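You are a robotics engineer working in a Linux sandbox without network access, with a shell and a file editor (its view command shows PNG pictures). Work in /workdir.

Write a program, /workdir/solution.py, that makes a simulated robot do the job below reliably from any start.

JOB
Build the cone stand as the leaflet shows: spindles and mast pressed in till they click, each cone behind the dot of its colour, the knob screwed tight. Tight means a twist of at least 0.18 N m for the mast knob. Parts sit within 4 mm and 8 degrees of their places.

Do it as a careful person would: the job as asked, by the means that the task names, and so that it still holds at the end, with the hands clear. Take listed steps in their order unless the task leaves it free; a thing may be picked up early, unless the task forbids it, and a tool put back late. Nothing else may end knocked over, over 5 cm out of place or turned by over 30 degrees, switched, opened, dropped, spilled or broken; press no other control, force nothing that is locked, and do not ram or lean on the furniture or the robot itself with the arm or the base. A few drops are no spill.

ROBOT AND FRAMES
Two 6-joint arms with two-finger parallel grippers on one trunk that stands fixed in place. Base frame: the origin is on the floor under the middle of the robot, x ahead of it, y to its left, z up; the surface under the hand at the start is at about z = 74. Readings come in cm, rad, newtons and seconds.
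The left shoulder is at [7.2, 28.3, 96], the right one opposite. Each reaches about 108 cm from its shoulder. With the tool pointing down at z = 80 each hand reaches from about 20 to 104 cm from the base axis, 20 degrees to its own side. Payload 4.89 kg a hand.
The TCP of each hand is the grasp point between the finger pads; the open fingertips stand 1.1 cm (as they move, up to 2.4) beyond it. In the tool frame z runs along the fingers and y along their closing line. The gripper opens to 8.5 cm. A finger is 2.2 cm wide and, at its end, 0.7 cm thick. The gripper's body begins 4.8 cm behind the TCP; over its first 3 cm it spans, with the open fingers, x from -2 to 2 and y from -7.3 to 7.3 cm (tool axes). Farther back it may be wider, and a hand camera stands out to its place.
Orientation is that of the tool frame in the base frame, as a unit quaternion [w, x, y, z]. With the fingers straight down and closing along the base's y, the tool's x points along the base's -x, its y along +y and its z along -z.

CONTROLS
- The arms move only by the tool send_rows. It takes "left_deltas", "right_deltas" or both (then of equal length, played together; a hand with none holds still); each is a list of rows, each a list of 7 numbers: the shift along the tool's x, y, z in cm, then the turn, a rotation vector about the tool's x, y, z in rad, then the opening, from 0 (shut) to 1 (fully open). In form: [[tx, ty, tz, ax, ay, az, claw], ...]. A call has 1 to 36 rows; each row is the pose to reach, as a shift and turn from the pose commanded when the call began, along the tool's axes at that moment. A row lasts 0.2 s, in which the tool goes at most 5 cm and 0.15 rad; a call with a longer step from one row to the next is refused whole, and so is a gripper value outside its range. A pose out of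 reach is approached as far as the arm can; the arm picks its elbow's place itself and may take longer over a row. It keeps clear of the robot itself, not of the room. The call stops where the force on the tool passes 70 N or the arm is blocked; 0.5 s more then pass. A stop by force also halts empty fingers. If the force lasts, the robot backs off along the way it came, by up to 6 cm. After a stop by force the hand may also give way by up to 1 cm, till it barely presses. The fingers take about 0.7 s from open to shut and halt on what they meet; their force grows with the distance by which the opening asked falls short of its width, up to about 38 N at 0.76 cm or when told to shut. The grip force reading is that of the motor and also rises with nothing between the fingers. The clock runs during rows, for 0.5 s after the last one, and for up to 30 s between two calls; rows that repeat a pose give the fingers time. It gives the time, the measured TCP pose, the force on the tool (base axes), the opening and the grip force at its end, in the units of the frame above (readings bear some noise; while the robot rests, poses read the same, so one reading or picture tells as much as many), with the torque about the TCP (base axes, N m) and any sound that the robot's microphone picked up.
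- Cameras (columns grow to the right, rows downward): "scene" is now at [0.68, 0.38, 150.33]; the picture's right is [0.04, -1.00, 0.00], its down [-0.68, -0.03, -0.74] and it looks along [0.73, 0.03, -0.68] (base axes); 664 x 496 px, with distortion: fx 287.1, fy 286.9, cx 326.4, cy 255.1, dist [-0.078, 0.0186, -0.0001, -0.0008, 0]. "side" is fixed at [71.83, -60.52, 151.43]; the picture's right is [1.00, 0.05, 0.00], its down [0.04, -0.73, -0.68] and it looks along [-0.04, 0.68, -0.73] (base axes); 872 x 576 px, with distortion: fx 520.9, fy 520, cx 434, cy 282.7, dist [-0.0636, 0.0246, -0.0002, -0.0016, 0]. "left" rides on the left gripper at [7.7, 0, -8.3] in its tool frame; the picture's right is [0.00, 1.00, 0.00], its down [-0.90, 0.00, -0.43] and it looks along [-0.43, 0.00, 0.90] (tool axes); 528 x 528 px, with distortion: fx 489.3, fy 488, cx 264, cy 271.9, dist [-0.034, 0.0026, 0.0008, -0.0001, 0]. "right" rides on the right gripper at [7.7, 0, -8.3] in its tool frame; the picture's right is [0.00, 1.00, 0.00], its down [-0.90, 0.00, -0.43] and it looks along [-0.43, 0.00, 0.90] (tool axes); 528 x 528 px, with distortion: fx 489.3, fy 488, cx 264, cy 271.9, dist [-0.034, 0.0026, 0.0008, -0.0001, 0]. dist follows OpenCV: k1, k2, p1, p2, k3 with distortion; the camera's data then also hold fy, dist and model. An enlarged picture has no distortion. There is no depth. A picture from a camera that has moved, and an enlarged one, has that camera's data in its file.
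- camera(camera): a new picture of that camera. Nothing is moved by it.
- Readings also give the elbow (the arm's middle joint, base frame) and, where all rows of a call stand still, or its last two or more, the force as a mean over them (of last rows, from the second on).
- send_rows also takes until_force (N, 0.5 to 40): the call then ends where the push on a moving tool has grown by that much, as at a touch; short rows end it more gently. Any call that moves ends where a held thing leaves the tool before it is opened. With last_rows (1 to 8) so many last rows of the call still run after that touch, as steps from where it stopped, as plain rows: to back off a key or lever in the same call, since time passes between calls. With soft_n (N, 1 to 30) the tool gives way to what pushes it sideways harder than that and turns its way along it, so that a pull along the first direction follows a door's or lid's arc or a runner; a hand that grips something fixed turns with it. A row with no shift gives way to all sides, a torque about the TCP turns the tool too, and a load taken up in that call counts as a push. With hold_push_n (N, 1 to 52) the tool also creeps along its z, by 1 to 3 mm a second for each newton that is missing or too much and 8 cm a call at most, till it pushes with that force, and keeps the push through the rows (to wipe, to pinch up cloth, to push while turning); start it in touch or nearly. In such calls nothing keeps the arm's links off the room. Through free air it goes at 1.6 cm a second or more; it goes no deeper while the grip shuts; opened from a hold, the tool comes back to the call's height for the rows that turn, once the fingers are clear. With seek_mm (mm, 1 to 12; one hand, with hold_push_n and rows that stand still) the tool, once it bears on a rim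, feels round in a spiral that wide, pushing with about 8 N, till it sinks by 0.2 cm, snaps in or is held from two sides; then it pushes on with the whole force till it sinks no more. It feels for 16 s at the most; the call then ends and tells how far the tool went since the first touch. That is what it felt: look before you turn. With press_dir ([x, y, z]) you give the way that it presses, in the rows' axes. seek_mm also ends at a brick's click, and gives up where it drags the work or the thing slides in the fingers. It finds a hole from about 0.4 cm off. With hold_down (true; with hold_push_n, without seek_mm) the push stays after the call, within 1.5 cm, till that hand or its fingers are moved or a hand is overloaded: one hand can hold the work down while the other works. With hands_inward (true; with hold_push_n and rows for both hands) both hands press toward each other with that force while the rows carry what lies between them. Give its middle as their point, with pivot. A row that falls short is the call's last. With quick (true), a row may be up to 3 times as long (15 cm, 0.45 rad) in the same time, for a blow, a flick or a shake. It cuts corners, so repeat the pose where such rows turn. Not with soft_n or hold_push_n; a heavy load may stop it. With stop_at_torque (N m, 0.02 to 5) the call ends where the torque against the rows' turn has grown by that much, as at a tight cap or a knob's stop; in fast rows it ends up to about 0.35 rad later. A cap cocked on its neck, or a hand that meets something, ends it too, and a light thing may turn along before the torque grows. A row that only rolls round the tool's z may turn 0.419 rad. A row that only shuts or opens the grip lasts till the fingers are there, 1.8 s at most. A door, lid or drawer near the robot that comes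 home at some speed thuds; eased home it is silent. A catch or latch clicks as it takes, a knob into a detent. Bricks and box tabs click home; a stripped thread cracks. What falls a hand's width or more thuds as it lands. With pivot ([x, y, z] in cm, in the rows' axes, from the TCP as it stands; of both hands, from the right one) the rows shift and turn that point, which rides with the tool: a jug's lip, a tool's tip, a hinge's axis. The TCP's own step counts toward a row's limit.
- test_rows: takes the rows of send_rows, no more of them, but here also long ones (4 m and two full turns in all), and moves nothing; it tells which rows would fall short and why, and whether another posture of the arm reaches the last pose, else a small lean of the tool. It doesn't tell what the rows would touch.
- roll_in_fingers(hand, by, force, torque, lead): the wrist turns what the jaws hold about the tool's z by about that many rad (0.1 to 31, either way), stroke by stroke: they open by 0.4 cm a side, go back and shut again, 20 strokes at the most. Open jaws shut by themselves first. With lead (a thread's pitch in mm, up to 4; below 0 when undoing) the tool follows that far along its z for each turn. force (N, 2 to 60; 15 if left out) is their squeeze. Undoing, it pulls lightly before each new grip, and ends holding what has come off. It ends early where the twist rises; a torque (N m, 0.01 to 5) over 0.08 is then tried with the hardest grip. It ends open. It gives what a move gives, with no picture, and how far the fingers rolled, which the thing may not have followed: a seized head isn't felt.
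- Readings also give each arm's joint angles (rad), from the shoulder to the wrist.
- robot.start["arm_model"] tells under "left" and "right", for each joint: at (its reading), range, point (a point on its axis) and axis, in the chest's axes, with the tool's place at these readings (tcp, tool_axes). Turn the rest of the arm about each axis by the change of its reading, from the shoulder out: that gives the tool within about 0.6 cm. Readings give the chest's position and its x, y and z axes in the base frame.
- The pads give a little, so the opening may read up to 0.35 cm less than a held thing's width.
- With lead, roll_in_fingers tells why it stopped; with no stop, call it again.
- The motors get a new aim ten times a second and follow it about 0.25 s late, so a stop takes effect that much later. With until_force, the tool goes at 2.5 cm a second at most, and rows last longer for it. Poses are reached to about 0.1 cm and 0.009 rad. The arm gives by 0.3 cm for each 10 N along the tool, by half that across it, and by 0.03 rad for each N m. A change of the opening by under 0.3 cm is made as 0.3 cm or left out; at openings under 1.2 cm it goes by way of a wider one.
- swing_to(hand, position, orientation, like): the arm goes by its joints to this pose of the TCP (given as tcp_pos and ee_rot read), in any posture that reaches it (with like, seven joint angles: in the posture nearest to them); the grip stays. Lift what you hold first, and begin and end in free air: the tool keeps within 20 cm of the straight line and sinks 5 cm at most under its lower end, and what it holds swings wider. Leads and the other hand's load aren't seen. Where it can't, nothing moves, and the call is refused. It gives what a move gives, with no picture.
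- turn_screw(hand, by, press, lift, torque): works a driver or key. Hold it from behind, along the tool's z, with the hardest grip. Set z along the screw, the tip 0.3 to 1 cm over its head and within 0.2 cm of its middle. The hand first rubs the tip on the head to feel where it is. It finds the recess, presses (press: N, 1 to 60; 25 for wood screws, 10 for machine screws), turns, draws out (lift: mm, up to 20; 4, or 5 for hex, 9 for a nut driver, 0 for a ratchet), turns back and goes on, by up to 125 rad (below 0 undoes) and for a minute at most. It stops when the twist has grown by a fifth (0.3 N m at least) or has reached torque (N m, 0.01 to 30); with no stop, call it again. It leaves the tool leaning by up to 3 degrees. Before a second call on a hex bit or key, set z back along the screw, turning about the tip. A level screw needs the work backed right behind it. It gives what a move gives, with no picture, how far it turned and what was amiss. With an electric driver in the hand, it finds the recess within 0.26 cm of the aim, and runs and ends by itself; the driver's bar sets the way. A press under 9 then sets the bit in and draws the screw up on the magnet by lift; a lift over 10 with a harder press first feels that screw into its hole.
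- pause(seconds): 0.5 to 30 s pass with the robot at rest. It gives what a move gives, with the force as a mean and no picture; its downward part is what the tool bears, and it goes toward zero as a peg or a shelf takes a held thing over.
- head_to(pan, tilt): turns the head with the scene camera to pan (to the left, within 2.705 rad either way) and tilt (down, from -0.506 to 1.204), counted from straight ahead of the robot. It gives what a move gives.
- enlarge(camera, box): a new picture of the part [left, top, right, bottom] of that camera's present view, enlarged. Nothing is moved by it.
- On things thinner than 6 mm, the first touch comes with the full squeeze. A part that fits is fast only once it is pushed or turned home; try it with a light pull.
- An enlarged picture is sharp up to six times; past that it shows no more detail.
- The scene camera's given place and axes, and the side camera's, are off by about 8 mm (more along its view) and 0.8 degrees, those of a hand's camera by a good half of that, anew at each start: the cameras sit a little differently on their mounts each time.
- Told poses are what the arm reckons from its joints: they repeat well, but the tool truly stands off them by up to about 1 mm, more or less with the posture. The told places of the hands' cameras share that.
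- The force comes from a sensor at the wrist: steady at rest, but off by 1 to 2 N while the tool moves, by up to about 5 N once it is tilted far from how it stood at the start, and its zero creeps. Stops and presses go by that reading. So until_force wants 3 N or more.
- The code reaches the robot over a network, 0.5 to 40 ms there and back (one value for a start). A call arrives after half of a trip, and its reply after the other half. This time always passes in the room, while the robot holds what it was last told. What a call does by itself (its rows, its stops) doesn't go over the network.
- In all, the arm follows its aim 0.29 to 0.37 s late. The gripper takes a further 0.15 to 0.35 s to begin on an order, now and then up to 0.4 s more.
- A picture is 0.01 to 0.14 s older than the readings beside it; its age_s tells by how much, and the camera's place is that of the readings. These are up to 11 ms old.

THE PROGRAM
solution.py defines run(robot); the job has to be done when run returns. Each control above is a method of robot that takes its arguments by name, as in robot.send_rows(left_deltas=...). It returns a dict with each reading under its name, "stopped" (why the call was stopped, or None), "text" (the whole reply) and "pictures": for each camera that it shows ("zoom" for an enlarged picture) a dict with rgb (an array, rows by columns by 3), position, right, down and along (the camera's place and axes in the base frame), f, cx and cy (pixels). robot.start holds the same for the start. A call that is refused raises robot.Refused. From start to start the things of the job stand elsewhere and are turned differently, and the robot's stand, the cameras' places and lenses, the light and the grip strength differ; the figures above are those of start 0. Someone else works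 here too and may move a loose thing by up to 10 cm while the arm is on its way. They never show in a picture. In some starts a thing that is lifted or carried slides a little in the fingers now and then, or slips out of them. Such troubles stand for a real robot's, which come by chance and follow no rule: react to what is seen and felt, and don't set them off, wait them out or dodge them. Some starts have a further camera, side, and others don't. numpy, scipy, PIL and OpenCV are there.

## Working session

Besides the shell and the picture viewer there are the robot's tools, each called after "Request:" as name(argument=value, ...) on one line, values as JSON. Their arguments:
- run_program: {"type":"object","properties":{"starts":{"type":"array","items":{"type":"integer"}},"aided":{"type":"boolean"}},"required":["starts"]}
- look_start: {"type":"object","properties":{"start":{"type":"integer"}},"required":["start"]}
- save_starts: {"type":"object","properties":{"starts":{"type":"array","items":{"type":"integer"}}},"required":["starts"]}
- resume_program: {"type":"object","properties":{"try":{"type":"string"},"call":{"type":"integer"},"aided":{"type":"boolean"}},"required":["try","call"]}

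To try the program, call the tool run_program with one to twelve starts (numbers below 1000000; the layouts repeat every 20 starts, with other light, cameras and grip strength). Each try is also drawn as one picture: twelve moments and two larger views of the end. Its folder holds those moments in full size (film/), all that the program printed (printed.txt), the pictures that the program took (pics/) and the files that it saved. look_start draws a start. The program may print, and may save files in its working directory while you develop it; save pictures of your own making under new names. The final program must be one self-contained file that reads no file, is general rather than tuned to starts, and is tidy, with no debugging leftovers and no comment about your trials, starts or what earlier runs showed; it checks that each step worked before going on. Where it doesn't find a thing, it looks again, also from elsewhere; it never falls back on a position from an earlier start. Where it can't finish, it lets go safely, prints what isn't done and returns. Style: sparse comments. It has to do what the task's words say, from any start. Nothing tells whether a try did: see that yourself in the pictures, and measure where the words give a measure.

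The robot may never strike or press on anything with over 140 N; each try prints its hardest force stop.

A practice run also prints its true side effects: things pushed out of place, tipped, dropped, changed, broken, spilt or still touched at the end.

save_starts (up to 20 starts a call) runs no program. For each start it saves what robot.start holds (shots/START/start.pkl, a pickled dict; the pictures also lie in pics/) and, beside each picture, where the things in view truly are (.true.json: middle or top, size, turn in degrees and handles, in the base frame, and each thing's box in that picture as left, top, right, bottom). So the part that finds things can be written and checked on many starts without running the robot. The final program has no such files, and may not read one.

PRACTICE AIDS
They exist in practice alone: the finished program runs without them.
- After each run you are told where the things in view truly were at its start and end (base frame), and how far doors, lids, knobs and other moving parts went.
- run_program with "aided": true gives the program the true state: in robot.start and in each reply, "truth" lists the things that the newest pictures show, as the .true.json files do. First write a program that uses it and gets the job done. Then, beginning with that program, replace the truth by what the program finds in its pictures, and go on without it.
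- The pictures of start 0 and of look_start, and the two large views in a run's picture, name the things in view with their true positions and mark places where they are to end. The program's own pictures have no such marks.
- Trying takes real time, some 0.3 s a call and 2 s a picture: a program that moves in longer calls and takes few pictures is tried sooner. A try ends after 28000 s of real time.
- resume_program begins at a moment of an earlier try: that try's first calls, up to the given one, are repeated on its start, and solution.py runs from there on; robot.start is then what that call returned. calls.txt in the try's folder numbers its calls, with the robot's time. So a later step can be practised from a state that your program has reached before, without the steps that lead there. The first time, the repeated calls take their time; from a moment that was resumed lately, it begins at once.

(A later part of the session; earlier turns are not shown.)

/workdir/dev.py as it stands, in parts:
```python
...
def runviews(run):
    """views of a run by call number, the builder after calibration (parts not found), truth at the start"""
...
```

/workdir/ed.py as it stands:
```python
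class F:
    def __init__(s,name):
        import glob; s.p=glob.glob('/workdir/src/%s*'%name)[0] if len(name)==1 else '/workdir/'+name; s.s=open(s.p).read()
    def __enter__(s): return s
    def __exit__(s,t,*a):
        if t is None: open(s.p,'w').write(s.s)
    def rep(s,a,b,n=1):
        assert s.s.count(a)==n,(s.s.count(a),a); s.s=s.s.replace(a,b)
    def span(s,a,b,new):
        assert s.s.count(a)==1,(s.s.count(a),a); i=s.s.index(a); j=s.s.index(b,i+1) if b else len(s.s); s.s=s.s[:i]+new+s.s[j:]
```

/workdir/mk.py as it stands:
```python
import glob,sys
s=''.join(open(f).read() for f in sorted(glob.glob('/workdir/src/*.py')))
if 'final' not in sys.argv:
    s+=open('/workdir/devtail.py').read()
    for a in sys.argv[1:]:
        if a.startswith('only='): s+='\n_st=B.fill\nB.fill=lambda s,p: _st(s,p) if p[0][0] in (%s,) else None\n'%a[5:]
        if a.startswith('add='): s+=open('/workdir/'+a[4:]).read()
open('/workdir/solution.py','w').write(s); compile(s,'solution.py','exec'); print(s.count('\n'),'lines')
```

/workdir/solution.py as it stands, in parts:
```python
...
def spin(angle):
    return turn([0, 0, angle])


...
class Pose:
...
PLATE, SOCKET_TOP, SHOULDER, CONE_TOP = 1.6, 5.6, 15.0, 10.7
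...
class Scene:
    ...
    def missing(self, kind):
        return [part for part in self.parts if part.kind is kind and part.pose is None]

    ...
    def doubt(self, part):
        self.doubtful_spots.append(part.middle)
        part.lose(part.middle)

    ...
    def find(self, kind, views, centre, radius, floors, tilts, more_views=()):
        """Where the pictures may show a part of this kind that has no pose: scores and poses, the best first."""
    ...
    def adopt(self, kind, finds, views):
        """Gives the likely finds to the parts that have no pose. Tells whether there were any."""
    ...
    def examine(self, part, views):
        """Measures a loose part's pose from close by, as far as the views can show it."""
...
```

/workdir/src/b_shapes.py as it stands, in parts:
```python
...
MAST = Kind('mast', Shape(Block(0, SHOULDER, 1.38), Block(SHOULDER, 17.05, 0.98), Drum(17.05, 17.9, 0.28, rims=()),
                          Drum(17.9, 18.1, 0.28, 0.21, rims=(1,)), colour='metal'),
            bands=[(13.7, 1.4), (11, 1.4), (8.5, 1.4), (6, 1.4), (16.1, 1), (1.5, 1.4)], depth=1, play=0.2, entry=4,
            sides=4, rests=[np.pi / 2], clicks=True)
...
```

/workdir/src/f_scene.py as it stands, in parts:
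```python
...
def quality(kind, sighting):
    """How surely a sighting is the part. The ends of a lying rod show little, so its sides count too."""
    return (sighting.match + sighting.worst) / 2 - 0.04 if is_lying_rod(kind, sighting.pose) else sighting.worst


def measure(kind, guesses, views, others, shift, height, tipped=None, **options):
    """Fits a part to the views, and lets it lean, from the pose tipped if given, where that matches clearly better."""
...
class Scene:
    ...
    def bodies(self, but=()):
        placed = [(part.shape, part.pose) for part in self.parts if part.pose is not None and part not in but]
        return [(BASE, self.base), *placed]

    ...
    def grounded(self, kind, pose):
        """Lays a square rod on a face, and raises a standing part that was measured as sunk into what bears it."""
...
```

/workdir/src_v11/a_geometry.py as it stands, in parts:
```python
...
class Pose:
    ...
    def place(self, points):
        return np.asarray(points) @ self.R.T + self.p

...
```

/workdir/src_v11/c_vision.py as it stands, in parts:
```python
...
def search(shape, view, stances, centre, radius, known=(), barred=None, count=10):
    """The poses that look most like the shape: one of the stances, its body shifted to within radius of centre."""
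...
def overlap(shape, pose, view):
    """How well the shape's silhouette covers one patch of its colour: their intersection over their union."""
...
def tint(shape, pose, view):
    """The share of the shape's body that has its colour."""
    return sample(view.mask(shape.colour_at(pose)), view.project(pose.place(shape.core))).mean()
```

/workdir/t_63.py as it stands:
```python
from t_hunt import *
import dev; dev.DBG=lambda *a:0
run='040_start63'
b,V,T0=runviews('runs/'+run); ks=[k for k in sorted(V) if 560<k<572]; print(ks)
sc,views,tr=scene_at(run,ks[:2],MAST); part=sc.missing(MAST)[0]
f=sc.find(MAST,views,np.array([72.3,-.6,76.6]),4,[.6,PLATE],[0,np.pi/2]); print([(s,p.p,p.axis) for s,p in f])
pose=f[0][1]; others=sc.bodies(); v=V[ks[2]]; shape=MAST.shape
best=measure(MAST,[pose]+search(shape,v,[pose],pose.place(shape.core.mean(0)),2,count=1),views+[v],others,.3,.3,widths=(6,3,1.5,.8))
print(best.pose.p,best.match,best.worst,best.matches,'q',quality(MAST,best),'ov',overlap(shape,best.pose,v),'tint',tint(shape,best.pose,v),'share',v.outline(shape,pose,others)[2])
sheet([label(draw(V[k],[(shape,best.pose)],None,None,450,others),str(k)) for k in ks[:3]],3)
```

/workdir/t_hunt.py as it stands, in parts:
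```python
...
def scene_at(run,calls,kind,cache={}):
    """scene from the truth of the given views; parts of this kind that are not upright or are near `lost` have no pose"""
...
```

View /workdir/v/a.png

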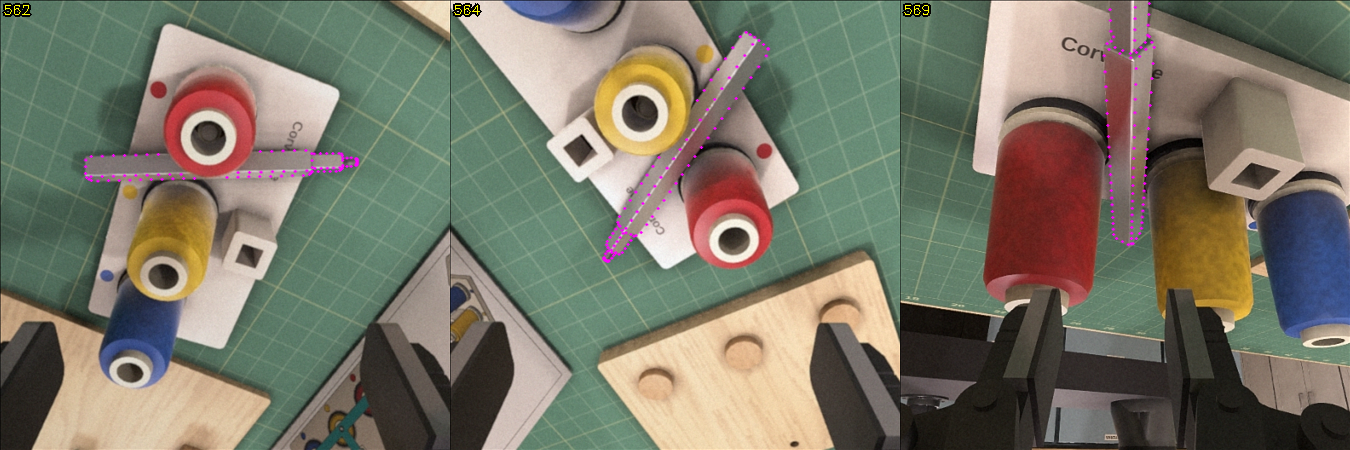

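```bash
cd /workdir && cat >> t_63.py <<'E'
for turned in MAST.alike:
    part.pose=sc.grounded(MAST,pose)@turned; part.views=views; old=part.pose; others=sc.bodies(but=[part])
    g=[old]+search(shape,v,[old],old.place(shape.core.mean(0)),2,count=1)
    best=measure(MAST,g,views+[v],others,.3,.3,widths=(6,3,1.5,.8))
    print(best.pose.p,'%.2f %.2f'%(best.match,best.worst),np.round(best.matches,2),'q %.2f'%quality(MAST,best),'ov %.2f'%overlap(shape,best.pose,v),'tint %.2f'%tint(shape,best.pose,v))
E
timeout 200 python3 t_63.py; awk '$1>=564 && $1<=570' runs/040_start63/log.txt | cut -c1-200
```

```text
[562, 564, 569]
[(np.float64(0.30396987207461756), array([64.401, -4.934, 76.495]), array([0.877, 0.481, 0.004]))]
[64.401 -4.932 76.519] 0.39587892988873674 0.2872810628880303 [np.float64(0.40880083165466186), np.float64(0.38121024629906614), np.float64(0.3829570281228117)] q 0.30157999638838356 ov 0.1341996983858055 tint 0.5253906 share 0.7076923076923077
[64.317 -4.331 77.103] 0.30 0.10 [0.28 0.31 0.25] q 0.16 ov 0.10 tint 0.44
[64.346 -4.318 77.101] 0.31 0.11 [0.29 0.33 0.25] q 0.17 ov 0.10 tint 0.44
[64.317 -4.331 77.103] 0.30 0.10 [0.28 0.31 0.25] q 0.16 ov 0.10 tint 0.44
[64.346 -4.318 77.101] 0.31 0.11 [0.29 0.33 0.25] q 0.17 ov 0.10 tint 0.44
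564 1340.2   cam right 146
564 1340.2 find ('mast', 'r4', ['s0.30 [64.4  -4.93 76.49] ax[0.88 0.48 0.  ] yaw-61 ERR[ 0.04  0.02 -0.08] tilt90 yaw-61.0']) (17.1s)
564 1340.2 inspect True (17.2s)
564 1340.2 hunt ok (44.1s)
564 1340.2 ways_to_take ('mast', 89, np.float64(6.3)) (0.4s)
564 1340.2 plan mast left z13.7 tilt0.94 w1.4/3.1 [77.14  2.05 77.69] ax[-0.51 -0.28 -0.81] yaw29
565 1359.2   mv r 4 [ 0.   -0.03 -6.22 -0.   -0.   -0.    1.  ] -> [ 72.34  -0.6  101.99] F [ 0.2 -1.2  0.1] Tz -0.02 w 8.53
566 1363.8   mv r 19 [57.78  4.51 -7.16 -0.    0.    1.1   1.  ] -> [ 41.95 -49.97 108.93] F [ 0.6 -0.6  0.1] Tz 0.0 w 8.53
567 1369.1   mv l 23 [-29.12 -40.    17.6    0.65  -0.03   2.15   0.36] -> [71.07  9.94 91.34] F [ 0.   2.7 -1.3] Tz 0.14 w 3.13
568 1371.0   mv l 6 [-1.38  9.64  2.22  0.02 -0.1   0.42  0.36] -> [76.6   2.37 88.09] F [-0.1  3.2 -1.3] Tz 0.22 w 3.13
569 1371.0   cam left 147
569 1371.0 !! examine Trouble the mast is not where it was
570 1372.6   mv l 1 [0.   0.   0.   0.   0.   0.   0.54] -> [76.7   2.38 88.09] F [-0.3  3.3 -1.9] Tz 0.24 w 4.64
```

```bash
cd /workdir && cat > /tmp/e5.py <<'E'
from ed import F
with F('f') as f:
    f.rep('''        if fallen and not kind.clicks:
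''', '''        if fallen and kind is MAST:
            guesses += [old @ Pose(R=spin(roll)) for roll in (-0.5, 0.5)]
        if fallen and not kind.clicks:
''')
E
PYTHONPATH=/workdir python3 /tmp/e5.py; cat > t_63b.py <<'E'
from t_hunt import *
import dev; dev.DBG=lambda *a:0
run='040_start63'
b,V,T0=runviews('runs/'+run)
sc,views,tr=scene_at(run,[562,564],MAST); part=sc.missing(MAST)[0]; part.last_seen=np.array([70,-4,90.])
f=sc.find(MAST,views,np.array([72.3,-.6,76.6]),4,[.6,PLATE],[0,np.pi/2]); print(sc.adopt(MAST,f,views))
sc.examine(part,[V[569]]); print(part.middle,part.pose.R)
sc,views,tr=scene_at(run,[515,517],MAST); part=sc.missing(MAST)[0]
f=sc.find(MAST,views,np.array([78.3,-11.6,76.6]),4,[.6,PLATE],[0,np.pi/2]); print(sc.adopt(MAST,f,views))
sc.examine(part,[V[519]]); sc.examine(part,[V[519],V[521]]); print(part.middle,tr[0]['centre'])
sc.doubt(part); print(part.last_seen)
E
timeout 200 python3 t_63b.py; python3 mk.py final; awk 'length>120' solution.py; python3 -m pyflakes solution.py 2>/dev/null; grep -n "look_for\|print(" solution.py; sed -n '/def inspect/,/def uncover/p' solution.py
```

```text
True
[72.316 -0.552 76.542] [[ 0.003 -0.483  0.875]
 [ 0.002  0.875  0.483]
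 [-1.     0.     0.003]]
True
[ 78.357 -11.757  78.161] [78.3, -11.7, 78.2]
[ 78.357 -11.757  78.161]
1860 lines
1743:        print(f'The knob is tight at {twist:.2f} N m.')
1824:                print(f'Trying again, since {trouble}.')
1857:        print(f'Not finished: {trouble}. Not in place: {left}.')
    def inspect(self, kind, finds, floors, tilts, inspected):
        """Takes a close look at finds that are unsure or of a rod. Tells whether it found the part there."""
        for score, pose in finds[:2]:
            spot = pose.place(kind.shape.middle)
            if score > SURE and not kind.clicks:
                break
            if all(norm(spot - other) > 3 for other in inspected):
                inspected.append(spot)
                views = self.look_closely(spot, kind.shape.radius)
                if self.scene.adopt(kind, self.scene.find(kind, views, spot, 4, floors, tilts), views):
                    return True
        return False

    def hunt(self, part):
        """Looks for a part, first where it was last seen, then over the whole table; the second time from higher up."""
        scene, kind, again, inspected = self.scene, part.kind, part.hunts > 0, []
        near = TABLE_MIDDLE if part.last_seen is None else part.last_seen
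        part.hunts += 1
        for spot in [near, *sorted(np.array(HUNT, float), key=lambda spot: norm(spot - near))]:
            views = self.look_from_two_sides(spot, steeply=again)
            scene.table.add(views)
            if spot is near:
                scene.review(views)
            for radius, floors, tilts in scopes(kind)[:2 if again or spot is near else 1]:
                finds = [(score, pose) for score, pose in scene.find(kind, views, spot, radius, floors, tilts)
                         if score > LIKELY or not part.strayed(pose.p)]
                if self.inspect(kind, finds, floors, tilts, inspected) or scene.adopt(kind, finds, views):
                    return
            if not again and any(other.disturbed for other in scene.loose()):  # That one may hide it.
                return

    def uncover(self, part):
```

```bash
cd /workdir && cp solution.py final_v12.py && cp -r src src_v12
```

```text
(no output)
```

Request:
run_program(starts=[106,107,108,109,110,111])

```text
start 106: the program ran to its end; ended at 709 s after 380 calls; force stops 0; side effects: none; picture: runs/041_start106/film.png
truly, at the start (base frame, cm): cone stand base middle [77.9, -3.8, 76.8], turned -89.0 degrees; felt pad middle [71.5, 15.2, 76.8], turned -91.0 degrees; cone holder middle [89.1, 6.7, 75.5], turned 123.0 degrees; felt pad middle [80.0, 15.1, 76.8], turned -91.0 degrees; cone holder middle [80.1, 23.1, 77.2], turned -91.0 degrees; felt pad middle [88.5, 15.0, 76.8], turned -91.0 degrees; cone holder middle [60.7, 18.0, 75.5], turned 25.0 degrees; embroidery cone middle [77.2, -23.6, 79.0], turned -87.0 degrees; embroidery cone middle [86.0, -23.2, 79.0], turned -87.0 degrees; embroidery cone middle [68.4, -24.0, 79.0], turned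 -87.0 degrees; thread guide middle [77.9, -39.3, 75.9], turned 3.0 degrees; spindle middle [71.6, 29.0, 78.6], turned -91.0 degrees; spindle middle [80.1, 28.9, 78.6], turned -91.0 degrees; spindle middle [88.6, 28.8, 78.6], turned -91.0 degrees; square mast middle [87.5, -30.5, 83.8], turned -87.0 degrees; mast knob middle [68.6, -33.3, 75.6], turned -87.0 degrees
truly, at the end (base frame, cm): cone stand base middle [77.9, -3.8, 76.8], turned -89.0 degrees; felt pad middle [76.5, -3.9, 75.9], turned -104.0 degrees; cone holder middle [76.3, 3.6, 77.7], turned 140.0 degrees; felt pad middle [76.3, 3.6, 75.9], turned -134.0 degrees; cone holder middle [76.6, -11.3, 77.7], turned -149.0 degrees; felt pad middle [76.6, -11.3, 75.9], turned -149.0 degrees; cone holder middle [76.5, -3.9, 77.7], turned 11.0 degrees; embroidery cone middle [76.3, 3.7, 80.4], turned -41.0 degrees; embroidery cone middle [76.5, -3.8, 80.4], turned 4.0 degrees; embroidery cone middle [76.7, -11.3, 80.4], turned -23.0 degrees; thread guide middle [79.3, -3.8, 91.7], turned -89.0 degrees; spindle middle [76.5, -3.9, 78.5], turned -120.0 degrees; spindle middle [76.4, 3.6, 78.5], turned -104.0 degrees; spindle middle [76.6, -11.4, 78.5], turned -119.0 degrees; square mast middle [81.7, -3.8, 84.7], turned -89.0 degrees; mast knob middle [81.7, -3.8, 93.6], turned 66.0 degrees
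Trying again, since the spindle is not where it was.
The knob is tight at 0.24 N m.

start 107: the program ran to its end; ended at 712 s after 382 calls; force stops 0; side effects: none; picture: runs/041_start107/film.png
truly, at the start (base frame, cm): cone stand base middle [69.8, -2.7, 76.8], turned -78.0 degrees; felt pad middle [58.3, 16.9, 76.8], turned -92.0 degrees; cone holder middle [64.2, 37.8, 75.5], turned 90.0 degrees; felt pad middle [66.8, 16.6, 76.8], turned -92.0 degrees; cone holder middle [67.0, 24.6, 77.2], turned -92.0 degrees; felt pad middle [75.3, 16.3, 76.8], turned -92.0 degrees; cone holder middle [50.3, 19.6, 75.5], turned 48.0 degrees; embroidery cone middle [69.9, -21.8, 79.0], turned -92.0 degrees; embroidery cone middle [78.7, -22.1, 79.0], turned -92.0 degrees; embroidery cone middle [61.1, -21.6, 79.0], turned -92.0 degrees; thread guide middle [69.5, -37.5, 75.9], turned -2.0 degrees; spindle middle [58.7, 30.6, 78.6], turned -92.0 degrees; spindle middle [67.2, 30.4, 78.6], turned -92.0 degrees; spindle middle [75.7, 30.1, 78.6], turned -92.0 degrees; square mast middle [79.7, -29.4, 83.8], turned -92.0 degrees; mast knob middle [60.7, -30.9, 75.6], turned -92.0 degrees
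truly, at the end (base frame, cm): cone stand base middle [69.8, -2.7, 76.8], turned -78.0 degrees; felt pad middle [70.0, -10.3, 75.9], turned -138.0 degrees; cone holder middle [70.0, -10.3, 77.7], turned -32.0 degrees; felt pad middle [67.0, 4.3, 75.9], turned -108.0 degrees; cone holder middle [67.0, 4.3, 77.7], turned -125.0 degrees; felt pad middle [68.5, -3.0, 75.9], turned -93.0 degrees; cone holder middle [68.5, -3.0, 77.7], turned 30.0 degrees; embroidery cone middle [66.9, 4.3, 80.4], turned -35.0 degrees; embroidery cone middle [68.5, -3.0, 80.4], turned 10.0 degrees; embroidery cone middle [69.9, -10.4, 80.4], turned -20.0 degrees; thread guide middle [71.2, -2.4, 91.7], turned -79.0 degrees; spindle middle [70.0, -10.3, 78.5], turned -125.0 degrees; spindle middle [67.0, 4.4, 78.5], turned -110.0 degrees; spindle middle [68.5, -3.0, 78.5], turned -125.0 degrees; square mast middle [73.6, -2.0, 84.7], turned -78.0 degrees; mast knob middle [73.6, -2.0, 93.6], turned 105.0 degrees
Trying again, since the knob is not where it was.
The knob is tight at 0.27 N m.

start 108: the program ran to its end; ended at 715 s after 388 calls; force stops 0; side effects: none; picture: runs/041_start108/film.png
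truly, at the start (base frame, cm): cone stand base middle [62.0, -6.2, 76.8], turned -90.0 degrees; felt pad middle [57.4, 11.0, 76.8], turned -90.0 degrees; cone holder middle [50.7, 30.3, 75.5], turned 154.0 degrees; felt pad middle [65.9, 11.0, 76.8], turned -90.0 degrees; cone holder middle [65.9, 19.0, 77.2], turned -90.0 degrees; felt pad middle [74.4, 10.9, 76.8], turned -90.0 degrees; cone holder middle [59.1, 32.2, 75.5], turned 77.0 degrees; embroidery cone middle [62.4, -28.9, 79.0], turned -94.0 degrees; embroidery cone middle [71.2, -29.6, 79.0], turned -94.0 degrees; embroidery cone middle [53.6, -28.2, 79.0], turned -94.0 degrees; thread guide middle [61.2, -44.5, 75.9], turned -4.0 degrees; spindle middle [57.5, 24.8, 78.6], turned -90.0 degrees; spindle middle [66.0, 24.8, 78.6], turned -90.0 degrees; spindle middle [74.5, 24.7, 78.6], turned -90.0 degrees; square mast middle [71.8, -36.9, 83.8], turned -94.0 degrees; mast knob middle [52.7, -37.5, 75.6], turned -94.0 degrees
truly, at the end (base frame, cm): cone stand base middle [62.0, -6.2, 76.8], turned -90.0 degrees; felt pad middle [60.6, 1.3, 75.9], turned -135.0 degrees; cone holder middle [60.7, -13.7, 77.7], turned 105.0 degrees; felt pad middle [60.6, -6.2, 75.9], turned -105.0 degrees; cone holder middle [60.6, 1.2, 77.7], turned -126.0 degrees; felt pad middle [60.7, -13.7, 75.9], turned -149.0 degrees; cone holder middle [60.6, -6.2, 77.7], turned -28.0 degrees; embroidery cone middle [60.6, 1.4, 80.4], turned -50.0 degrees; embroidery cone middle [60.6, -6.1, 80.4], turned -79.0 degrees; embroidery cone middle [60.7, -13.6, 80.4], turned -34.0 degrees; thread guide middle [63.4, -6.2, 91.7], turned -91.0 degrees; spindle middle [60.6, 1.3, 78.5], turned -120.0 degrees; spindle middle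 [60.6, -6.2, 78.5], turned -121.0 degrees; spindle middle [60.6, -13.7, 78.5], turned -121.0 degrees; square mast middle [65.8, -6.2, 84.7], turned -90.0 degrees; mast knob middle [65.8, -6.2, 93.6], turned 60.0 degrees
Trying again, since the cone holder is not between the fingers.
The knob is tight at 0.30 N m.

start 109: the program ran to its end; ended at 790 s after 383 calls; force stops 0; side effects: none; picture: runs/041_start109/film.png
truly, at the start (base frame, cm): cone stand base middle [70.3, 3.7, 76.8], turned -96.0 degrees; felt pad middle [60.5, 21.5, 76.8], turned -90.0 degrees; cone holder middle [61.6, 41.4, 75.5], turned 15.0 degrees; felt pad middle [69.0, 21.5, 76.8], turned -90.0 degrees; cone holder middle [69.0, 29.5, 77.2], turned -90.0 degrees; felt pad middle [77.5, 21.5, 76.8], turned -90.0 degrees; cone holder middle [50.7, 22.9, 75.5], turned -140.0 degrees; embroidery cone middle [67.1, -17.3, 79.0], turned -84.0 degrees; embroidery cone middle [75.8, -16.5, 79.0], turned -84.0 degrees; embroidery cone middle [58.3, -18.2, 79.0], turned -84.0 degrees; thread guide middle [68.6, -33.0, 75.9], turned 6.0 degrees; spindle middle [60.5, 35.3, 78.6], turned -90.0 degrees; spindle middle [69.0, 35.3, 78.6], turned -90.0 degrees; spindle middle [77.5, 35.3, 78.6], turned -90.0 degrees; square mast middle [77.7, -23.6, 83.8], turned -84.0 degrees; mast knob middle [59.0, -27.5, 75.6], turned -84.0 degrees
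truly, at the end (base frame, cm): cone stand base middle [70.3, 3.6, 76.8], turned -96.0 degrees; felt pad middle [69.0, 3.8, 75.9], turned -126.0 degrees; cone holder middle [68.1, -3.7, 77.7], turned -125.0 degrees; felt pad middle [69.8, 11.2, 75.9], turned -156.0 degrees; cone holder middle [69.8, 11.3, 77.7], turned -156.0 degrees; felt pad middle [68.1, -3.7, 75.9], turned -171.0 degrees; cone holder middle [68.9, 3.8, 77.7], turned -161.0 degrees; embroidery cone middle [69.8, 11.3, 80.4], turned -61.0 degrees; embroidery cone middle [69.0, 3.9, 80.4], turned 0.0 degrees; embroidery cone middle [68.2, -3.7, 80.4], turned -46.0 degrees; thread guide middle [71.8, 3.5, 91.7], turned -97.0 degrees; spindle middle [69.0, 3.8, 78.5], turned -111.0 degrees; spindle middle [69.8, 11.3, 78.5], turned -111.0 degrees; spindle middle [68.1, -3.6, 78.5], turned -111.0 degrees; square mast middle [74.1, 3.2, 84.7], turned -96.0 degrees; mast knob middle [74.1, 3.2, 93.6], turned 61.0 degrees
The knob is tight at 0.24 N m.

start 110: the program ran to its end; ended at 688 s after 387 calls; force stops 0; side effects: none; picture: runs/041_start110/film.png
truly, at the start (base frame, cm): cone stand base middle [64.0, 0.2, 76.8], turned -109.0 degrees; felt pad middle [55.5, 21.5, 76.8], turned -90.0 degrees; cone holder middle [50.1, 40.7, 75.5], turned 82.0 degrees; felt pad middle [64.0, 21.5, 76.8], turned -90.0 degrees; cone holder middle [64.0, 29.5, 77.2], turned -90.0 degrees; felt pad middle [72.5, 21.5, 76.8], turned -90.0 degrees; cone holder middle [76.6, 43.1, 75.5], turned 84.0 degrees; embroidery cone middle [62.1, -18.4, 79.0], turned -90.0 degrees; embroidery cone middle [70.9, -18.4, 79.0], turned -90.0 degrees; embroidery cone middle [53.3, -18.3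, 79.0], turned -90.0 degrees; thread guide middle [62.1, -34.1, 75.9], turned 0.0 degrees; spindle middle [55.5, 35.3, 78.6], turned -90.0 degrees; spindle middle [64.0, 35.3, 78.6], turned -90.0 degrees; spindle middle [72.5, 35.3, 78.6], turned -90.0 degrees; square mast middle [72.1, -25.7, 83.8], turned -90.0 degrees; mast knob middle [53.1, -27.6, 75.6], turned -90.0 degrees
truly, at the end (base frame, cm): cone stand base middle [64.0, 0.2, 76.8], turned -109.0 degrees; felt pad middle [62.7, 0.7, 75.9], turned -123.0 degrees; cone holder middle [62.8, 0.7, 77.7], turned 94.0 degrees; felt pad middle [65.1, 7.8, 75.9], turned -154.0 degrees; cone holder middle [65.1, 7.7, 77.7], turned -168.0 degrees; felt pad middle [60.3, -6.5, 75.9], turned 177.0 degrees; cone holder middle [60.3, -6.4, 77.7], turned -55.0 degrees; embroidery cone middle [65.1, 7.8, 80.4], turned -79.0 degrees; embroidery cone middle [62.7, 0.7, 80.4], turned -18.0 degrees; embroidery cone middle [60.4, -6.4, 80.4], turned -63.0 degrees; thread guide middle [65.4, -0.2, 91.7], turned -109.0 degrees; spindle middle [62.7, 0.7, 78.5], turned -124.0 degrees; spindle middle [65.1, 7.8, 78.5], turned -108.0 degrees; spindle middle [60.3, -6.4, 78.5], turned -123.0 degrees; square mast middle [67.6, -1.0, 84.7], turned -108.0 degrees; mast knob middle [67.6, -1.0, 93.6], turned 60.0 degrees
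Trying again, since the knob is not where it was.
The knob is tight at 0.26 N m.

start 111: the program ran to its end; ended at 716 s after 382 calls; force stops 0; side effects: none; picture: runs/041_start111/film.png
truly, at the start (base frame, cm): cone stand base middle [75.8, 1.6, 76.8], turned -88.0 degrees; felt pad middle [72.5, 21.7, 76.8], turned -90.0 degrees; cone holder middle [64.4, 28.8, 75.3], turned -91.0 degrees; felt pad middle [81.0, 21.7, 76.8], turned -90.0 degrees; cone holder middle [81.0, 29.7, 77.2], turned -90.0 degrees; felt pad middle [89.5, 21.8, 76.8], turned -90.0 degrees; cone holder middle [79.1, 41.7, 75.5], turned -75.0 degrees; embroidery cone middle [77.8, -17.7, 79.0], turned -92.0 degrees; embroidery cone middle [86.6, -18.1, 79.0], turned -92.0 degrees; embroidery cone middle [69.0, -17.3, 79.0], turned -92.0 degrees; thread guide middle [77.1, -33.4, 75.9], turned -2.0 degrees; spindle middle [72.5, 35.5, 78.6], turned -90.0 degrees; spindle middle [81.0, 35.5, 78.6], turned -90.0 degrees; spindle middle [89.5, 35.6, 78.6], turned -90.0 degrees; square mast middle [87.5, -25.4, 83.8], turned -92.0 degrees; mast knob middle [68.4, -26.6, 75.6], turned -92.0 degrees
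truly, at the end (base frame, cm): cone stand base middle [75.8, 1.6, 76.8], turned -88.0 degrees; felt pad middle [74.2, 9.1, 75.9], turned -148.0 degrees; cone holder middle [74.3, 1.6, 77.7], turned -141.0 degrees; felt pad middle [74.4, 1.6, 75.9], turned -118.0 degrees; cone holder middle [74.2, 9.0, 77.7], turned -133.0 degrees; felt pad middle [74.7, -5.9, 75.9], turned -162.0 degrees; cone holder middle [74.7, -5.8, 77.7], turned 139.0 degrees; embroidery cone middle [74.2, 9.1, 80.4], turned -61.0 degrees; embroidery cone middle [74.4, 1.7, 80.4], turned -1.0 degrees; embroidery cone middle [74.7, -5.7, 80.4], turned -46.0 degrees; thread guide middle [77.2, 1.7, 91.7], turned -89.0 degrees; spindle middle [74.2, 9.1, 78.5], turned -104.0 degrees; spindle middle [74.4, 1.6, 78.5], turned -119.0 degrees; spindle middle [74.6, -5.9, 78.5], turned -118.0 degrees; square mast middle [79.6, 1.8, 84.7], turned -88.0 degrees; mast knob middle [79.6, 1.8, 93.6], turned 61.0 degrees
The knob is tight at 0.28 N m.
```

```bash
cd /workdir; cat t_fin.py; python3 t_fin.py end 041_start106 041_start107 041_start108 041_start109 041_start110 041_start111
```

```text
import sys,glob,os,cv2,numpy as np
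def pics(run): return sorted((f for f in glob.glob(f'runs/{run}/pics/*.png') if not os.path.basename(f).startswith('000')),key=lambda f:int(os.path.basename(f).split('_')[0]))
def cams(run): return [l.split()[:2] for l in open(f'runs/{run}/calls.txt') if 'camera' in l]
def lab(im,t): cv2.putText(im,t,(3,14),0,.45,(0,0,0),3); cv2.putText(im,t,(3,14),0,.45,(0,255,255),1); return im
def sheet(ims,c,path):
    while len(ims)%c: ims.append(ims[0]*0)
    cv2.imwrite(path,np.vstack([np.hstack(ims[i:i+c]) for i in range(0,len(ims),c)]))
if sys.argv[1]=='end':
    ims=[]
    for run in sys.argv[2:]:
        P=pics(run); ims+=[lab(cv2.resize(cv2.imread(P[k]),(380,380),interpolation=cv2.INTER_AREA),run[4:]) for k in (-2,-1)]
    sheet(ims,4,'v/a.png')
else:
    run,a,b,size,c=sys.argv[1],*map(int,sys.argv[2:6]); P,C=pics(run),cams(run)
    sheet([lab(cv2.resize(cv2.imread(p),(size,size),interpolation=cv2.INTER_AREA),' '.join(k)) for p,k in zip(P,C) if a<=int(k[0])<=b],c,'v/b.png')
```

View /workdir/v/a.png

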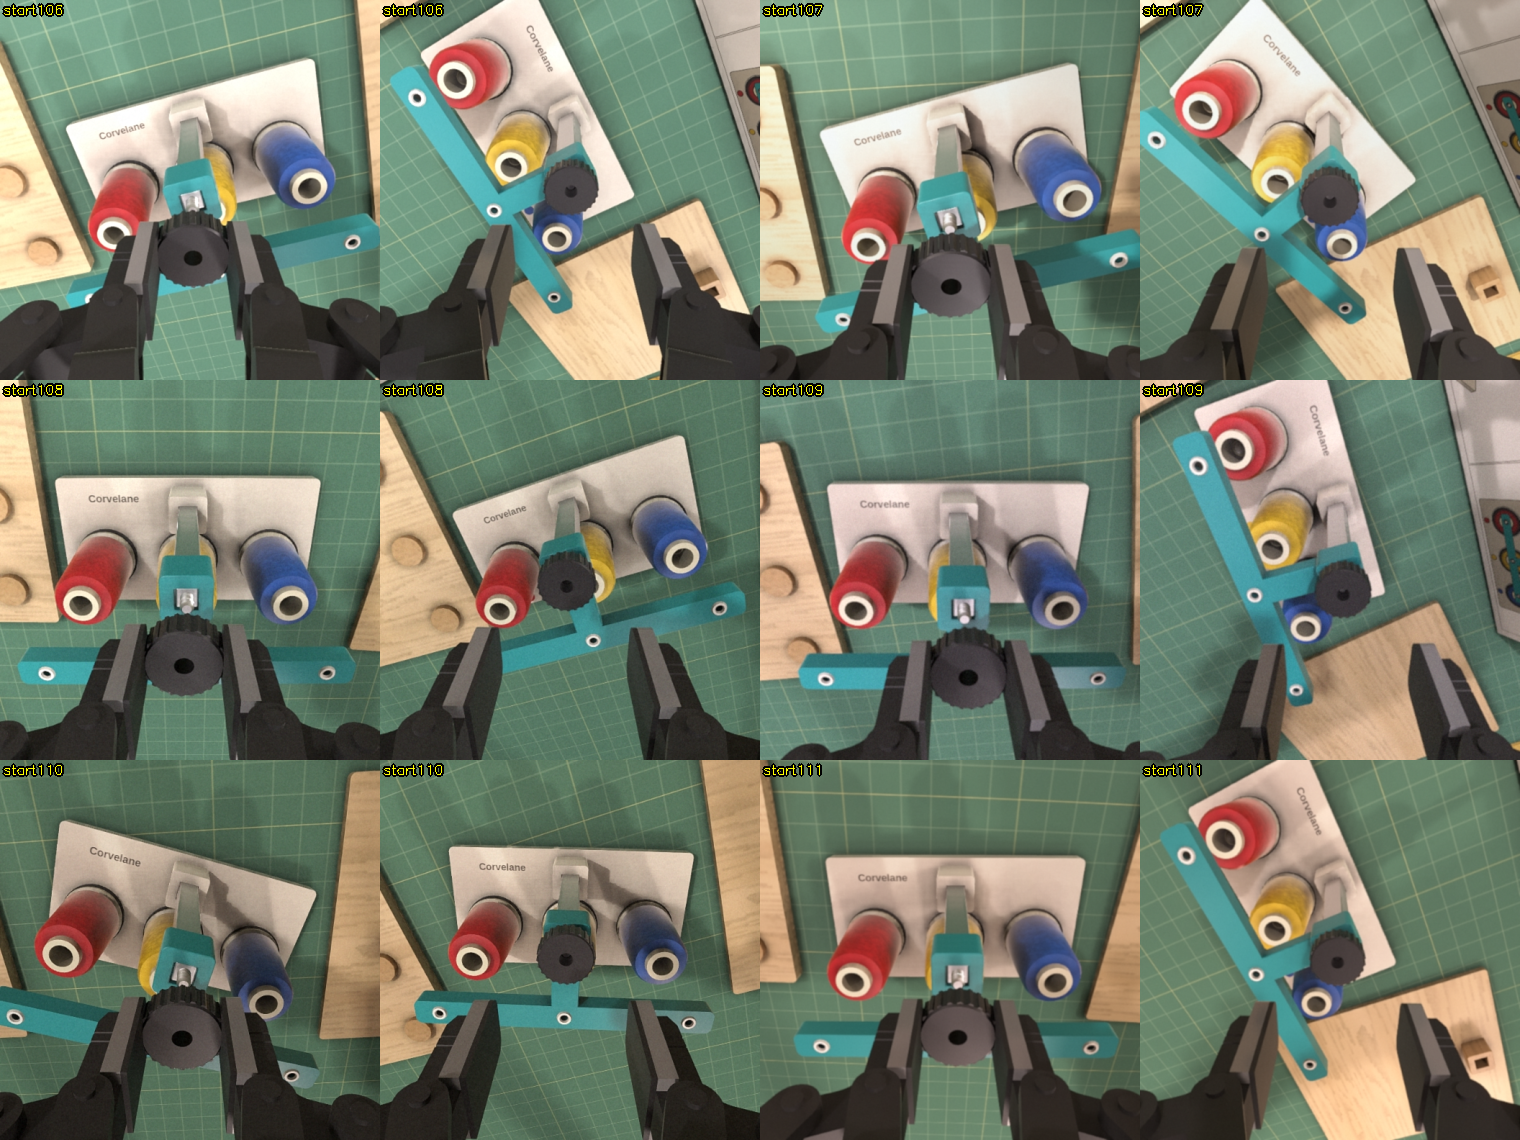

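Request:
run_program(starts=[112,113,114,115,116,117])

```text
start 112: the program ran to its end; ended at 713 s after 377 calls; force stops 0; side effects: none; picture: runs/042_start112/film.png
truly, at the start (base frame, cm): cone stand base middle [67.3, -12.0, 76.8], turned -86.0 degrees; felt pad middle [60.5, 6.5, 76.8], turned -90.0 degrees; cone holder middle [51.9, 4.9, 75.5], turned -152.0 degrees; felt pad middle [69.0, 6.5, 76.8], turned -90.0 degrees; cone holder middle [69.0, 14.5, 77.2], turned -90.0 degrees; felt pad middle [77.5, 6.5, 76.8], turned -90.0 degrees; cone holder middle [78.6, -0.1, 75.5], turned 153.0 degrees; embroidery cone middle [67.1, -31.7, 79.0], turned -87.0 degrees; embroidery cone middle [75.9, -31.3, 79.0], turned -87.0 degrees; embroidery cone middle [58.3, -32.2, 79.0], turned -87.0 degrees; thread guide middle [67.9, -47.4, 75.9], turned 3.0 degrees; spindle middle [60.5, 20.3, 78.6], turned -90.0 degrees; spindle middle [69.0, 20.3, 78.6], turned -90.0 degrees; spindle middle [77.5, 20.3, 78.6], turned -90.0 degrees; square mast middle [77.5, -38.6, 83.8], turned -87.0 degrees; mast knob middle [58.1, -39.8, 75.6], turned 178.0 degrees
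truly, at the end (base frame, cm): cone stand base middle [67.3, -12.0, 76.8], turned -86.0 degrees; felt pad middle [65.9, -12.1, 75.9], turned -87.0 degrees; cone holder middle [65.9, -12.0, 77.7], turned -139.0 degrees; felt pad middle [65.4, -4.6, 75.9], turned -131.0 degrees; cone holder middle [66.5, -19.6, 77.7], turned -130.0 degrees; felt pad middle [66.4, -19.6, 75.9], turned -56.0 degrees; cone holder middle [65.3, -4.6, 77.7], turned 131.0 degrees; embroidery cone middle [65.4, -4.6, 80.4], turned -54.0 degrees; embroidery cone middle [65.9, -12.1, 80.4], turned 6.0 degrees; embroidery cone middle [66.5, -19.5, 80.4], turned -24.0 degrees; thread guide middle [68.7, -11.8, 91.7], turned -88.0 degrees; spindle middle [65.9, -12.1, 78.5], turned -101.0 degrees; spindle middle [65.4, -4.6, 78.5], turned -116.0 degrees; spindle middle [66.4, -19.6, 78.5], turned -131.0 degrees; square mast middle [71.1, -11.7, 84.7], turned -86.0 degrees; mast knob middle [71.1, -11.7, 93.6], turned -99.0 degrees
The knob is tight at 0.30 N m.

start 113: the program ran to its end; ended at 674 s after 373 calls; force stops 0; side effects: none; picture: runs/042_start113/film.png
truly, at the start (base frame, cm): cone stand base middle [69.8, 7.2, 76.8], turned -93.0 degrees; felt pad middle [63.1, 25.1, 76.8], turned -89.0 degrees; cone holder middle [59.4, 43.0, 75.5], turned 68.0 degrees; felt pad middle [71.6, 25.3, 76.8], turned -89.0 degrees; cone holder middle [71.4, 33.3, 77.2], turned -89.0 degrees; felt pad middle [80.1, 25.5, 76.8], turned -89.0 degrees; cone holder middle [83.3, 46.9, 75.5], turned -100.0 degrees; embroidery cone middle [69.3, -11.4, 79.0], turned -87.0 degrees; embroidery cone middle [78.1, -11.0, 79.0], turned -87.0 degrees; embroidery cone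 middle [60.5, -11.8, 79.0], turned -87.0 degrees; thread guide middle [70.1, -27.1, 75.9], turned 3.0 degrees; spindle middle [62.8, 38.9, 78.6], turned -89.0 degrees; spindle middle [71.3, 39.1, 78.6], turned -89.0 degrees; spindle middle [79.8, 39.3, 78.6], turned -89.0 degrees; square mast middle [79.7, -18.2, 83.8], turned -87.0 degrees; mast knob middle [60.8, -21.1, 75.6], turned -87.0 degrees
truly, at the end (base frame, cm): cone stand base middle [69.8, 7.2, 76.8], turned -93.0 degrees; felt pad middle [68.4, 7.2, 75.9], turned -116.0 degrees; cone holder middle [68.4, 7.3, 77.7], turned -55.0 degrees; felt pad middle [68.9, 14.7, 75.9], turned -136.0 degrees; cone holder middle [68.9, 14.7, 77.7], turned -151.0 degrees; felt pad middle [68.0, -0.3, 75.9], turned -167.0 degrees; cone holder middle [68.0, -0.2, 77.7], turned 122.0 degrees; embroidery cone middle [68.9, 14.7, 80.4], turned -61.0 degrees; embroidery cone middle [68.5, 7.3, 80.4], turned 0.0 degrees; embroidery cone middle [68.1, -0.3, 80.4], turned -46.0 degrees; thread guide middle [71.2, 7.1, 91.7], turned -94.0 degrees; spindle middle [68.4, 7.2, 78.5], turned -122.0 degrees; spindle middle [68.8, 14.7, 78.5], turned -122.0 degrees; spindle middle [68.0, -0.3, 78.5], turned -123.0 degrees; square mast middle [73.6, 6.9, 84.7], turned -93.0 degrees; mast knob middle [73.6, 6.9, 93.6], turned 48.0 degrees
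The knob is tight at 0.24 N m.

start 114: the program ran to its end; ended at 683 s after 382 calls; force stops 0; side effects: none; picture: runs/042_start114/film.png
truly, at the start (base frame, cm): cone stand base middle [71.9, -6.7, 76.8], turned -93.0 degrees; felt pad middle [66.9, 12.6, 76.8], turned -94.0 degrees; cone holder middle [58.7, 3.1, 75.5], turned 172.0 degrees; felt pad middle [75.4, 12.0, 76.8], turned -94.0 degrees; cone holder middle [75.9, 20.0, 77.2], turned -94.0 degrees; felt pad middle [83.9, 11.5, 76.8], turned -94.0 degrees; cone holder middle [56.3, 13.8, 75.5], turned -30.0 degrees; embroidery cone middle [71.7, -26.4, 79.0], turned -90.0 degrees; embroidery cone middle [80.5, -26.4, 79.0], turned -90.0 degrees; embroidery cone middle [62.9, -26.4, 79.0], turned -90.0 degrees; thread guide middle [71.8, -42.1, 75.9], turned 0.0 degrees; spindle middle [67.8, 26.3, 78.6], turned -94.0 degrees; spindle middle [76.3, 25.8, 78.6], turned -94.0 degrees; spindle middle [84.8, 25.3, 78.6], turned -94.0 degrees; square mast middle [81.7, -33.7, 83.8], turned -90.0 degrees; mast knob middle [60.8, -35.5, 75.6], turned -90.0 degrees
truly, at the end (base frame, cm): cone stand base middle [71.9, -6.7, 76.8], turned -93.0 degrees; felt pad middle [70.5, -6.6, 75.9], turned -110.0 degrees; cone holder middle [70.9, 0.9, 77.7], turned -160.0 degrees; felt pad middle [70.9, 0.8, 75.9], turned -140.0 degrees; cone holder middle [70.1, -14.2, 77.7], turned -141.0 degrees; felt pad middle [70.1, -14.2, 75.9], turned -154.0 degrees; cone holder middle [70.5, -6.6, 77.7], turned -35.0 degrees; embroidery cone middle [71.0, 0.9, 80.4], turned -48.0 degrees; embroidery cone middle [70.6, -6.5, 80.4], turned -3.0 degrees; embroidery cone middle [70.1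, -14.1, 80.4], turned -33.0 degrees; thread guide middle [73.3, -6.8, 91.7], turned -94.0 degrees; spindle middle [70.5, -6.7, 78.5], turned -126.0 degrees; spindle middle [70.9, 0.8, 78.5], turned -112.0 degrees; spindle middle [70.1, -14.1, 78.5], turned -128.0 degrees; square mast middle [75.7, -6.9, 84.7], turned -93.0 degrees; mast knob middle [75.7, -6.9, 93.6], turned 47.0 degrees
Trying again, since the cone holder is not where it was.
The knob is tight at 0.25 N m.

start 115: the program ran to its end; ended at 648 s after 357 calls; force stops 0; side effects: none; picture: runs/042_start115/film.png
truly, at the start (base frame, cm): cone stand base middle [67.7, 7.0, 76.8], turned -60.0 degrees; felt pad middle [60.5, 26.5, 76.8], turned -90.0 degrees; cone holder middle [84.4, 41.5, 75.5], turned 78.0 degrees; felt pad middle [69.0, 26.5, 76.8], turned -90.0 degrees; cone holder middle [69.0, 34.5, 77.2], turned -90.0 degrees; felt pad middle [77.5, 26.5, 76.8], turned -90.0 degrees; cone holder middle [52.7, 30.0, 75.5], turned 20.0 degrees; embroidery cone middle [69.1, -12.3, 79.0], turned -87.0 degrees; embroidery cone middle [76.8, -12.9, 79.0], turned 165.0 degrees; embroidery cone middle [60.3, -12.7, 79.0], turned -87.0 degrees; thread guide middle [69.8, -27.9, 75.9], turned 3.0 degrees; spindle middle [60.5, 40.3, 78.6], turned -90.0 degrees; spindle middle [69.0, 40.3, 78.6], turned -90.0 degrees; spindle middle [77.5, 40.3, 78.6], turned -90.0 degrees; square mast middle [79.4, -19.1, 83.8], turned -87.0 degrees; mast knob middle [60.6, -22.0, 75.6], turned -87.0 degrees
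truly, at the end (base frame, cm): cone stand base middle [67.7, 7.0, 76.8], turned -60.0 degrees; felt pad middle [62.8, 12.9, 75.9], turned -120.0 degrees; cone holder middle [70.2, -0.2, 77.7], turned 38.0 degrees; felt pad middle [66.5, 6.3, 75.9], turned -90.0 degrees; cone holder middle [66.5, 6.3, 77.7], turned -91.0 degrees; felt pad middle [70.2, -0.2, 75.9], turned -135.0 degrees; cone holder middle [62.7, 12.8, 77.7], turned 6.0 degrees; embroidery cone middle [62.9, 12.8, 80.4], turned -103.0 degrees; embroidery cone middle [66.5, 6.3, 80.4], turned 59.0 degrees; embroidery cone middle [70.3, -0.3, 80.4], turned -133.0 degrees; thread guide middle [69.0, 7.7, 91.7], turned -61.0 degrees; spindle middle [62.8, 12.8, 78.5], turned -120.0 degrees; spindle middle [66.5, 6.3, 78.5], turned -120.0 degrees; spindle middle [70.2, -0.2, 78.5], turned -135.0 degrees; square mast middle [71.0, 8.9, 84.7], turned -60.0 degrees; mast knob middle [71.0, 8.9, 93.6], turned 64.0 degrees
The knob is tight at 0.25 N m.

start 116: the program ran to its end; ended at 775 s after 429 calls; force stops 0; side effects: none; picture: runs/042_start116/film.png
truly, at the start (base frame, cm): cone stand base middle [65.4, 0.4, 76.8], turned -81.0 degrees; felt pad middle [54.9, 20.8, 76.8], turned -96.0 degrees; cone holder middle [81.3, 29.2, 75.3], turned -116.0 degrees; felt pad middle [63.4, 20.0, 76.8], turned -96.0 degrees; cone holder middle [64.2, 27.9, 77.2], turned -96.0 degrees; felt pad middle [71.9, 19.1, 76.8], turned -96.0 degrees; cone holder middle [61.2, 40.5, 75.3], turned 154.0 degrees; embroidery cone middle [61.1, -18.9, 79.0], turned -91.0 degrees; embroidery cone middle [69.9, -19.1, 79.0], turned -91.0 degrees; embroidery cone middle [52.3, -18.7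, 79.0], turned -91.0 degrees; thread guide middle [60.8, -34.6, 75.9], turned -1.0 degrees; spindle middle [56.3, 34.6, 78.6], turned -96.0 degrees; spindle middle [64.8, 33.7, 78.6], turned -96.0 degrees; spindle middle [73.2, 32.9, 78.6], turned -96.0 degrees; square mast middle [70.9, -26.4, 83.8], turned -91.0 degrees; mast knob middle [51.9, -28.0, 75.6], turned -91.0 degrees
truly, at the end (base frame, cm): cone stand base middle [65.4, 0.4, 76.8], turned -81.0 degrees; felt pad middle [65.2, -7.3, 75.9], turned -141.0 degrees; cone holder middle [64.0, 0.1, 77.7], turned -147.0 degrees; felt pad middle [62.8, 7.5, 75.9], turned -128.0 degrees; cone holder middle [62.7, 7.5, 77.7], turned -132.0 degrees; felt pad middle [64.0, 0.1, 75.9], turned -99.0 degrees; cone holder middle [65.2, -7.3, 77.7], turned 123.0 degrees; embroidery cone middle [62.9, 7.6, 80.4], turned -67.0 degrees; embroidery cone middle [64.0, 0.2, 80.4], turned -66.0 degrees; embroidery cone middle [65.3, -7.3, 80.4], turned -22.0 degrees; thread guide middle [66.7, 0.7, 91.7], turned -84.0 degrees; spindle middle [65.2, -7.3, 78.5], turned -132.0 degrees; spindle middle [62.8, 7.5, 78.5], turned -117.0 degrees; spindle middle [64.0, 0.1, 78.5], turned -117.0 degrees; square mast middle [69.1, 1.0, 84.7], turned -83.0 degrees; mast knob middle [69.1, 1.0, 93.6], turned 52.0 degrees
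The knob is tight at 0.25 N m.

start 117: the program ran to its end; ended at 669 s after 362 calls; force stops 0; side effects: none; picture: runs/042_start117/film.png
truly, at the start (base frame, cm): cone stand base middle [74.6, -3.0, 76.8], turned -95.0 degrees; felt pad middle [65.5, 16.0, 76.8], turned -88.0 degrees; cone holder middle [90.5, 23.6, 75.5], turned 146.0 degrees; felt pad middle [73.9, 16.3, 76.8], turned -88.0 degrees; cone holder middle [73.7, 24.3, 77.2], turned -88.0 degrees; felt pad middle [82.4, 16.5, 76.8], turned -88.0 degrees; cone holder middle [63.1, 0.7, 75.5], turned 124.0 degrees; embroidery cone middle [72.7, -23.6, 79.0], turned -90.0 degrees; embroidery cone middle [81.5, -23.6, 79.0], turned -90.0 degrees; embroidery cone middle [62.5, -23.6, 79.0], turned -94.0 degrees; thread guide middle [72.7, -39.3, 75.9], turned 0.0 degrees; spindle middle [65.0, 29.8, 78.6], turned -88.0 degrees; spindle middle [73.5, 30.1, 78.6], turned -88.0 degrees; spindle middle [82.0, 30.3, 78.6], turned -88.0 degrees; square mast middle [82.7, -30.9, 83.8], turned -90.0 degrees; mast knob middle [63.7, -32.9, 75.6], turned -90.0 degrees
truly, at the end (base frame, cm): cone stand base middle [74.6, -3.0, 76.8], turned -95.0 degrees; felt pad middle [73.3, -2.9, 75.9], turned -109.0 degrees; cone holder middle [72.6, -10.4, 77.7], turned 97.0 degrees; felt pad middle [73.9, 4.6, 75.9], turned -125.0 degrees; cone holder middle [73.2, -2.9, 77.7], turned -107.0 degrees; felt pad middle [72.6, -10.4, 75.9], turned -153.0 degrees; cone holder middle [73.8, 4.6, 77.7], turned 90.0 degrees; embroidery cone middle [73.9, 4.6, 80.4], turned -50.0 degrees; embroidery cone middle [73.3, -2.9, 80.4], turned -4.0 degrees; embroidery cone middle [72.7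, -10.3, 80.4], turned -39.0 degrees; thread guide middle [76.1, -3.1, 91.7], turned -96.0 degrees; spindle middle [73.2, -2.9, 78.5], turned -108.0 degrees; spindle middle [73.9, 4.6, 78.5], turned -108.0 degrees; spindle middle [72.6, -10.4, 78.5], turned -122.0 degrees; square mast middle [78.4, -3.3, 84.7], turned -95.0 degrees; mast knob middle [78.4, -3.3, 93.6], turned 60.0 degrees
The knob is tight at 0.26 N m.
```

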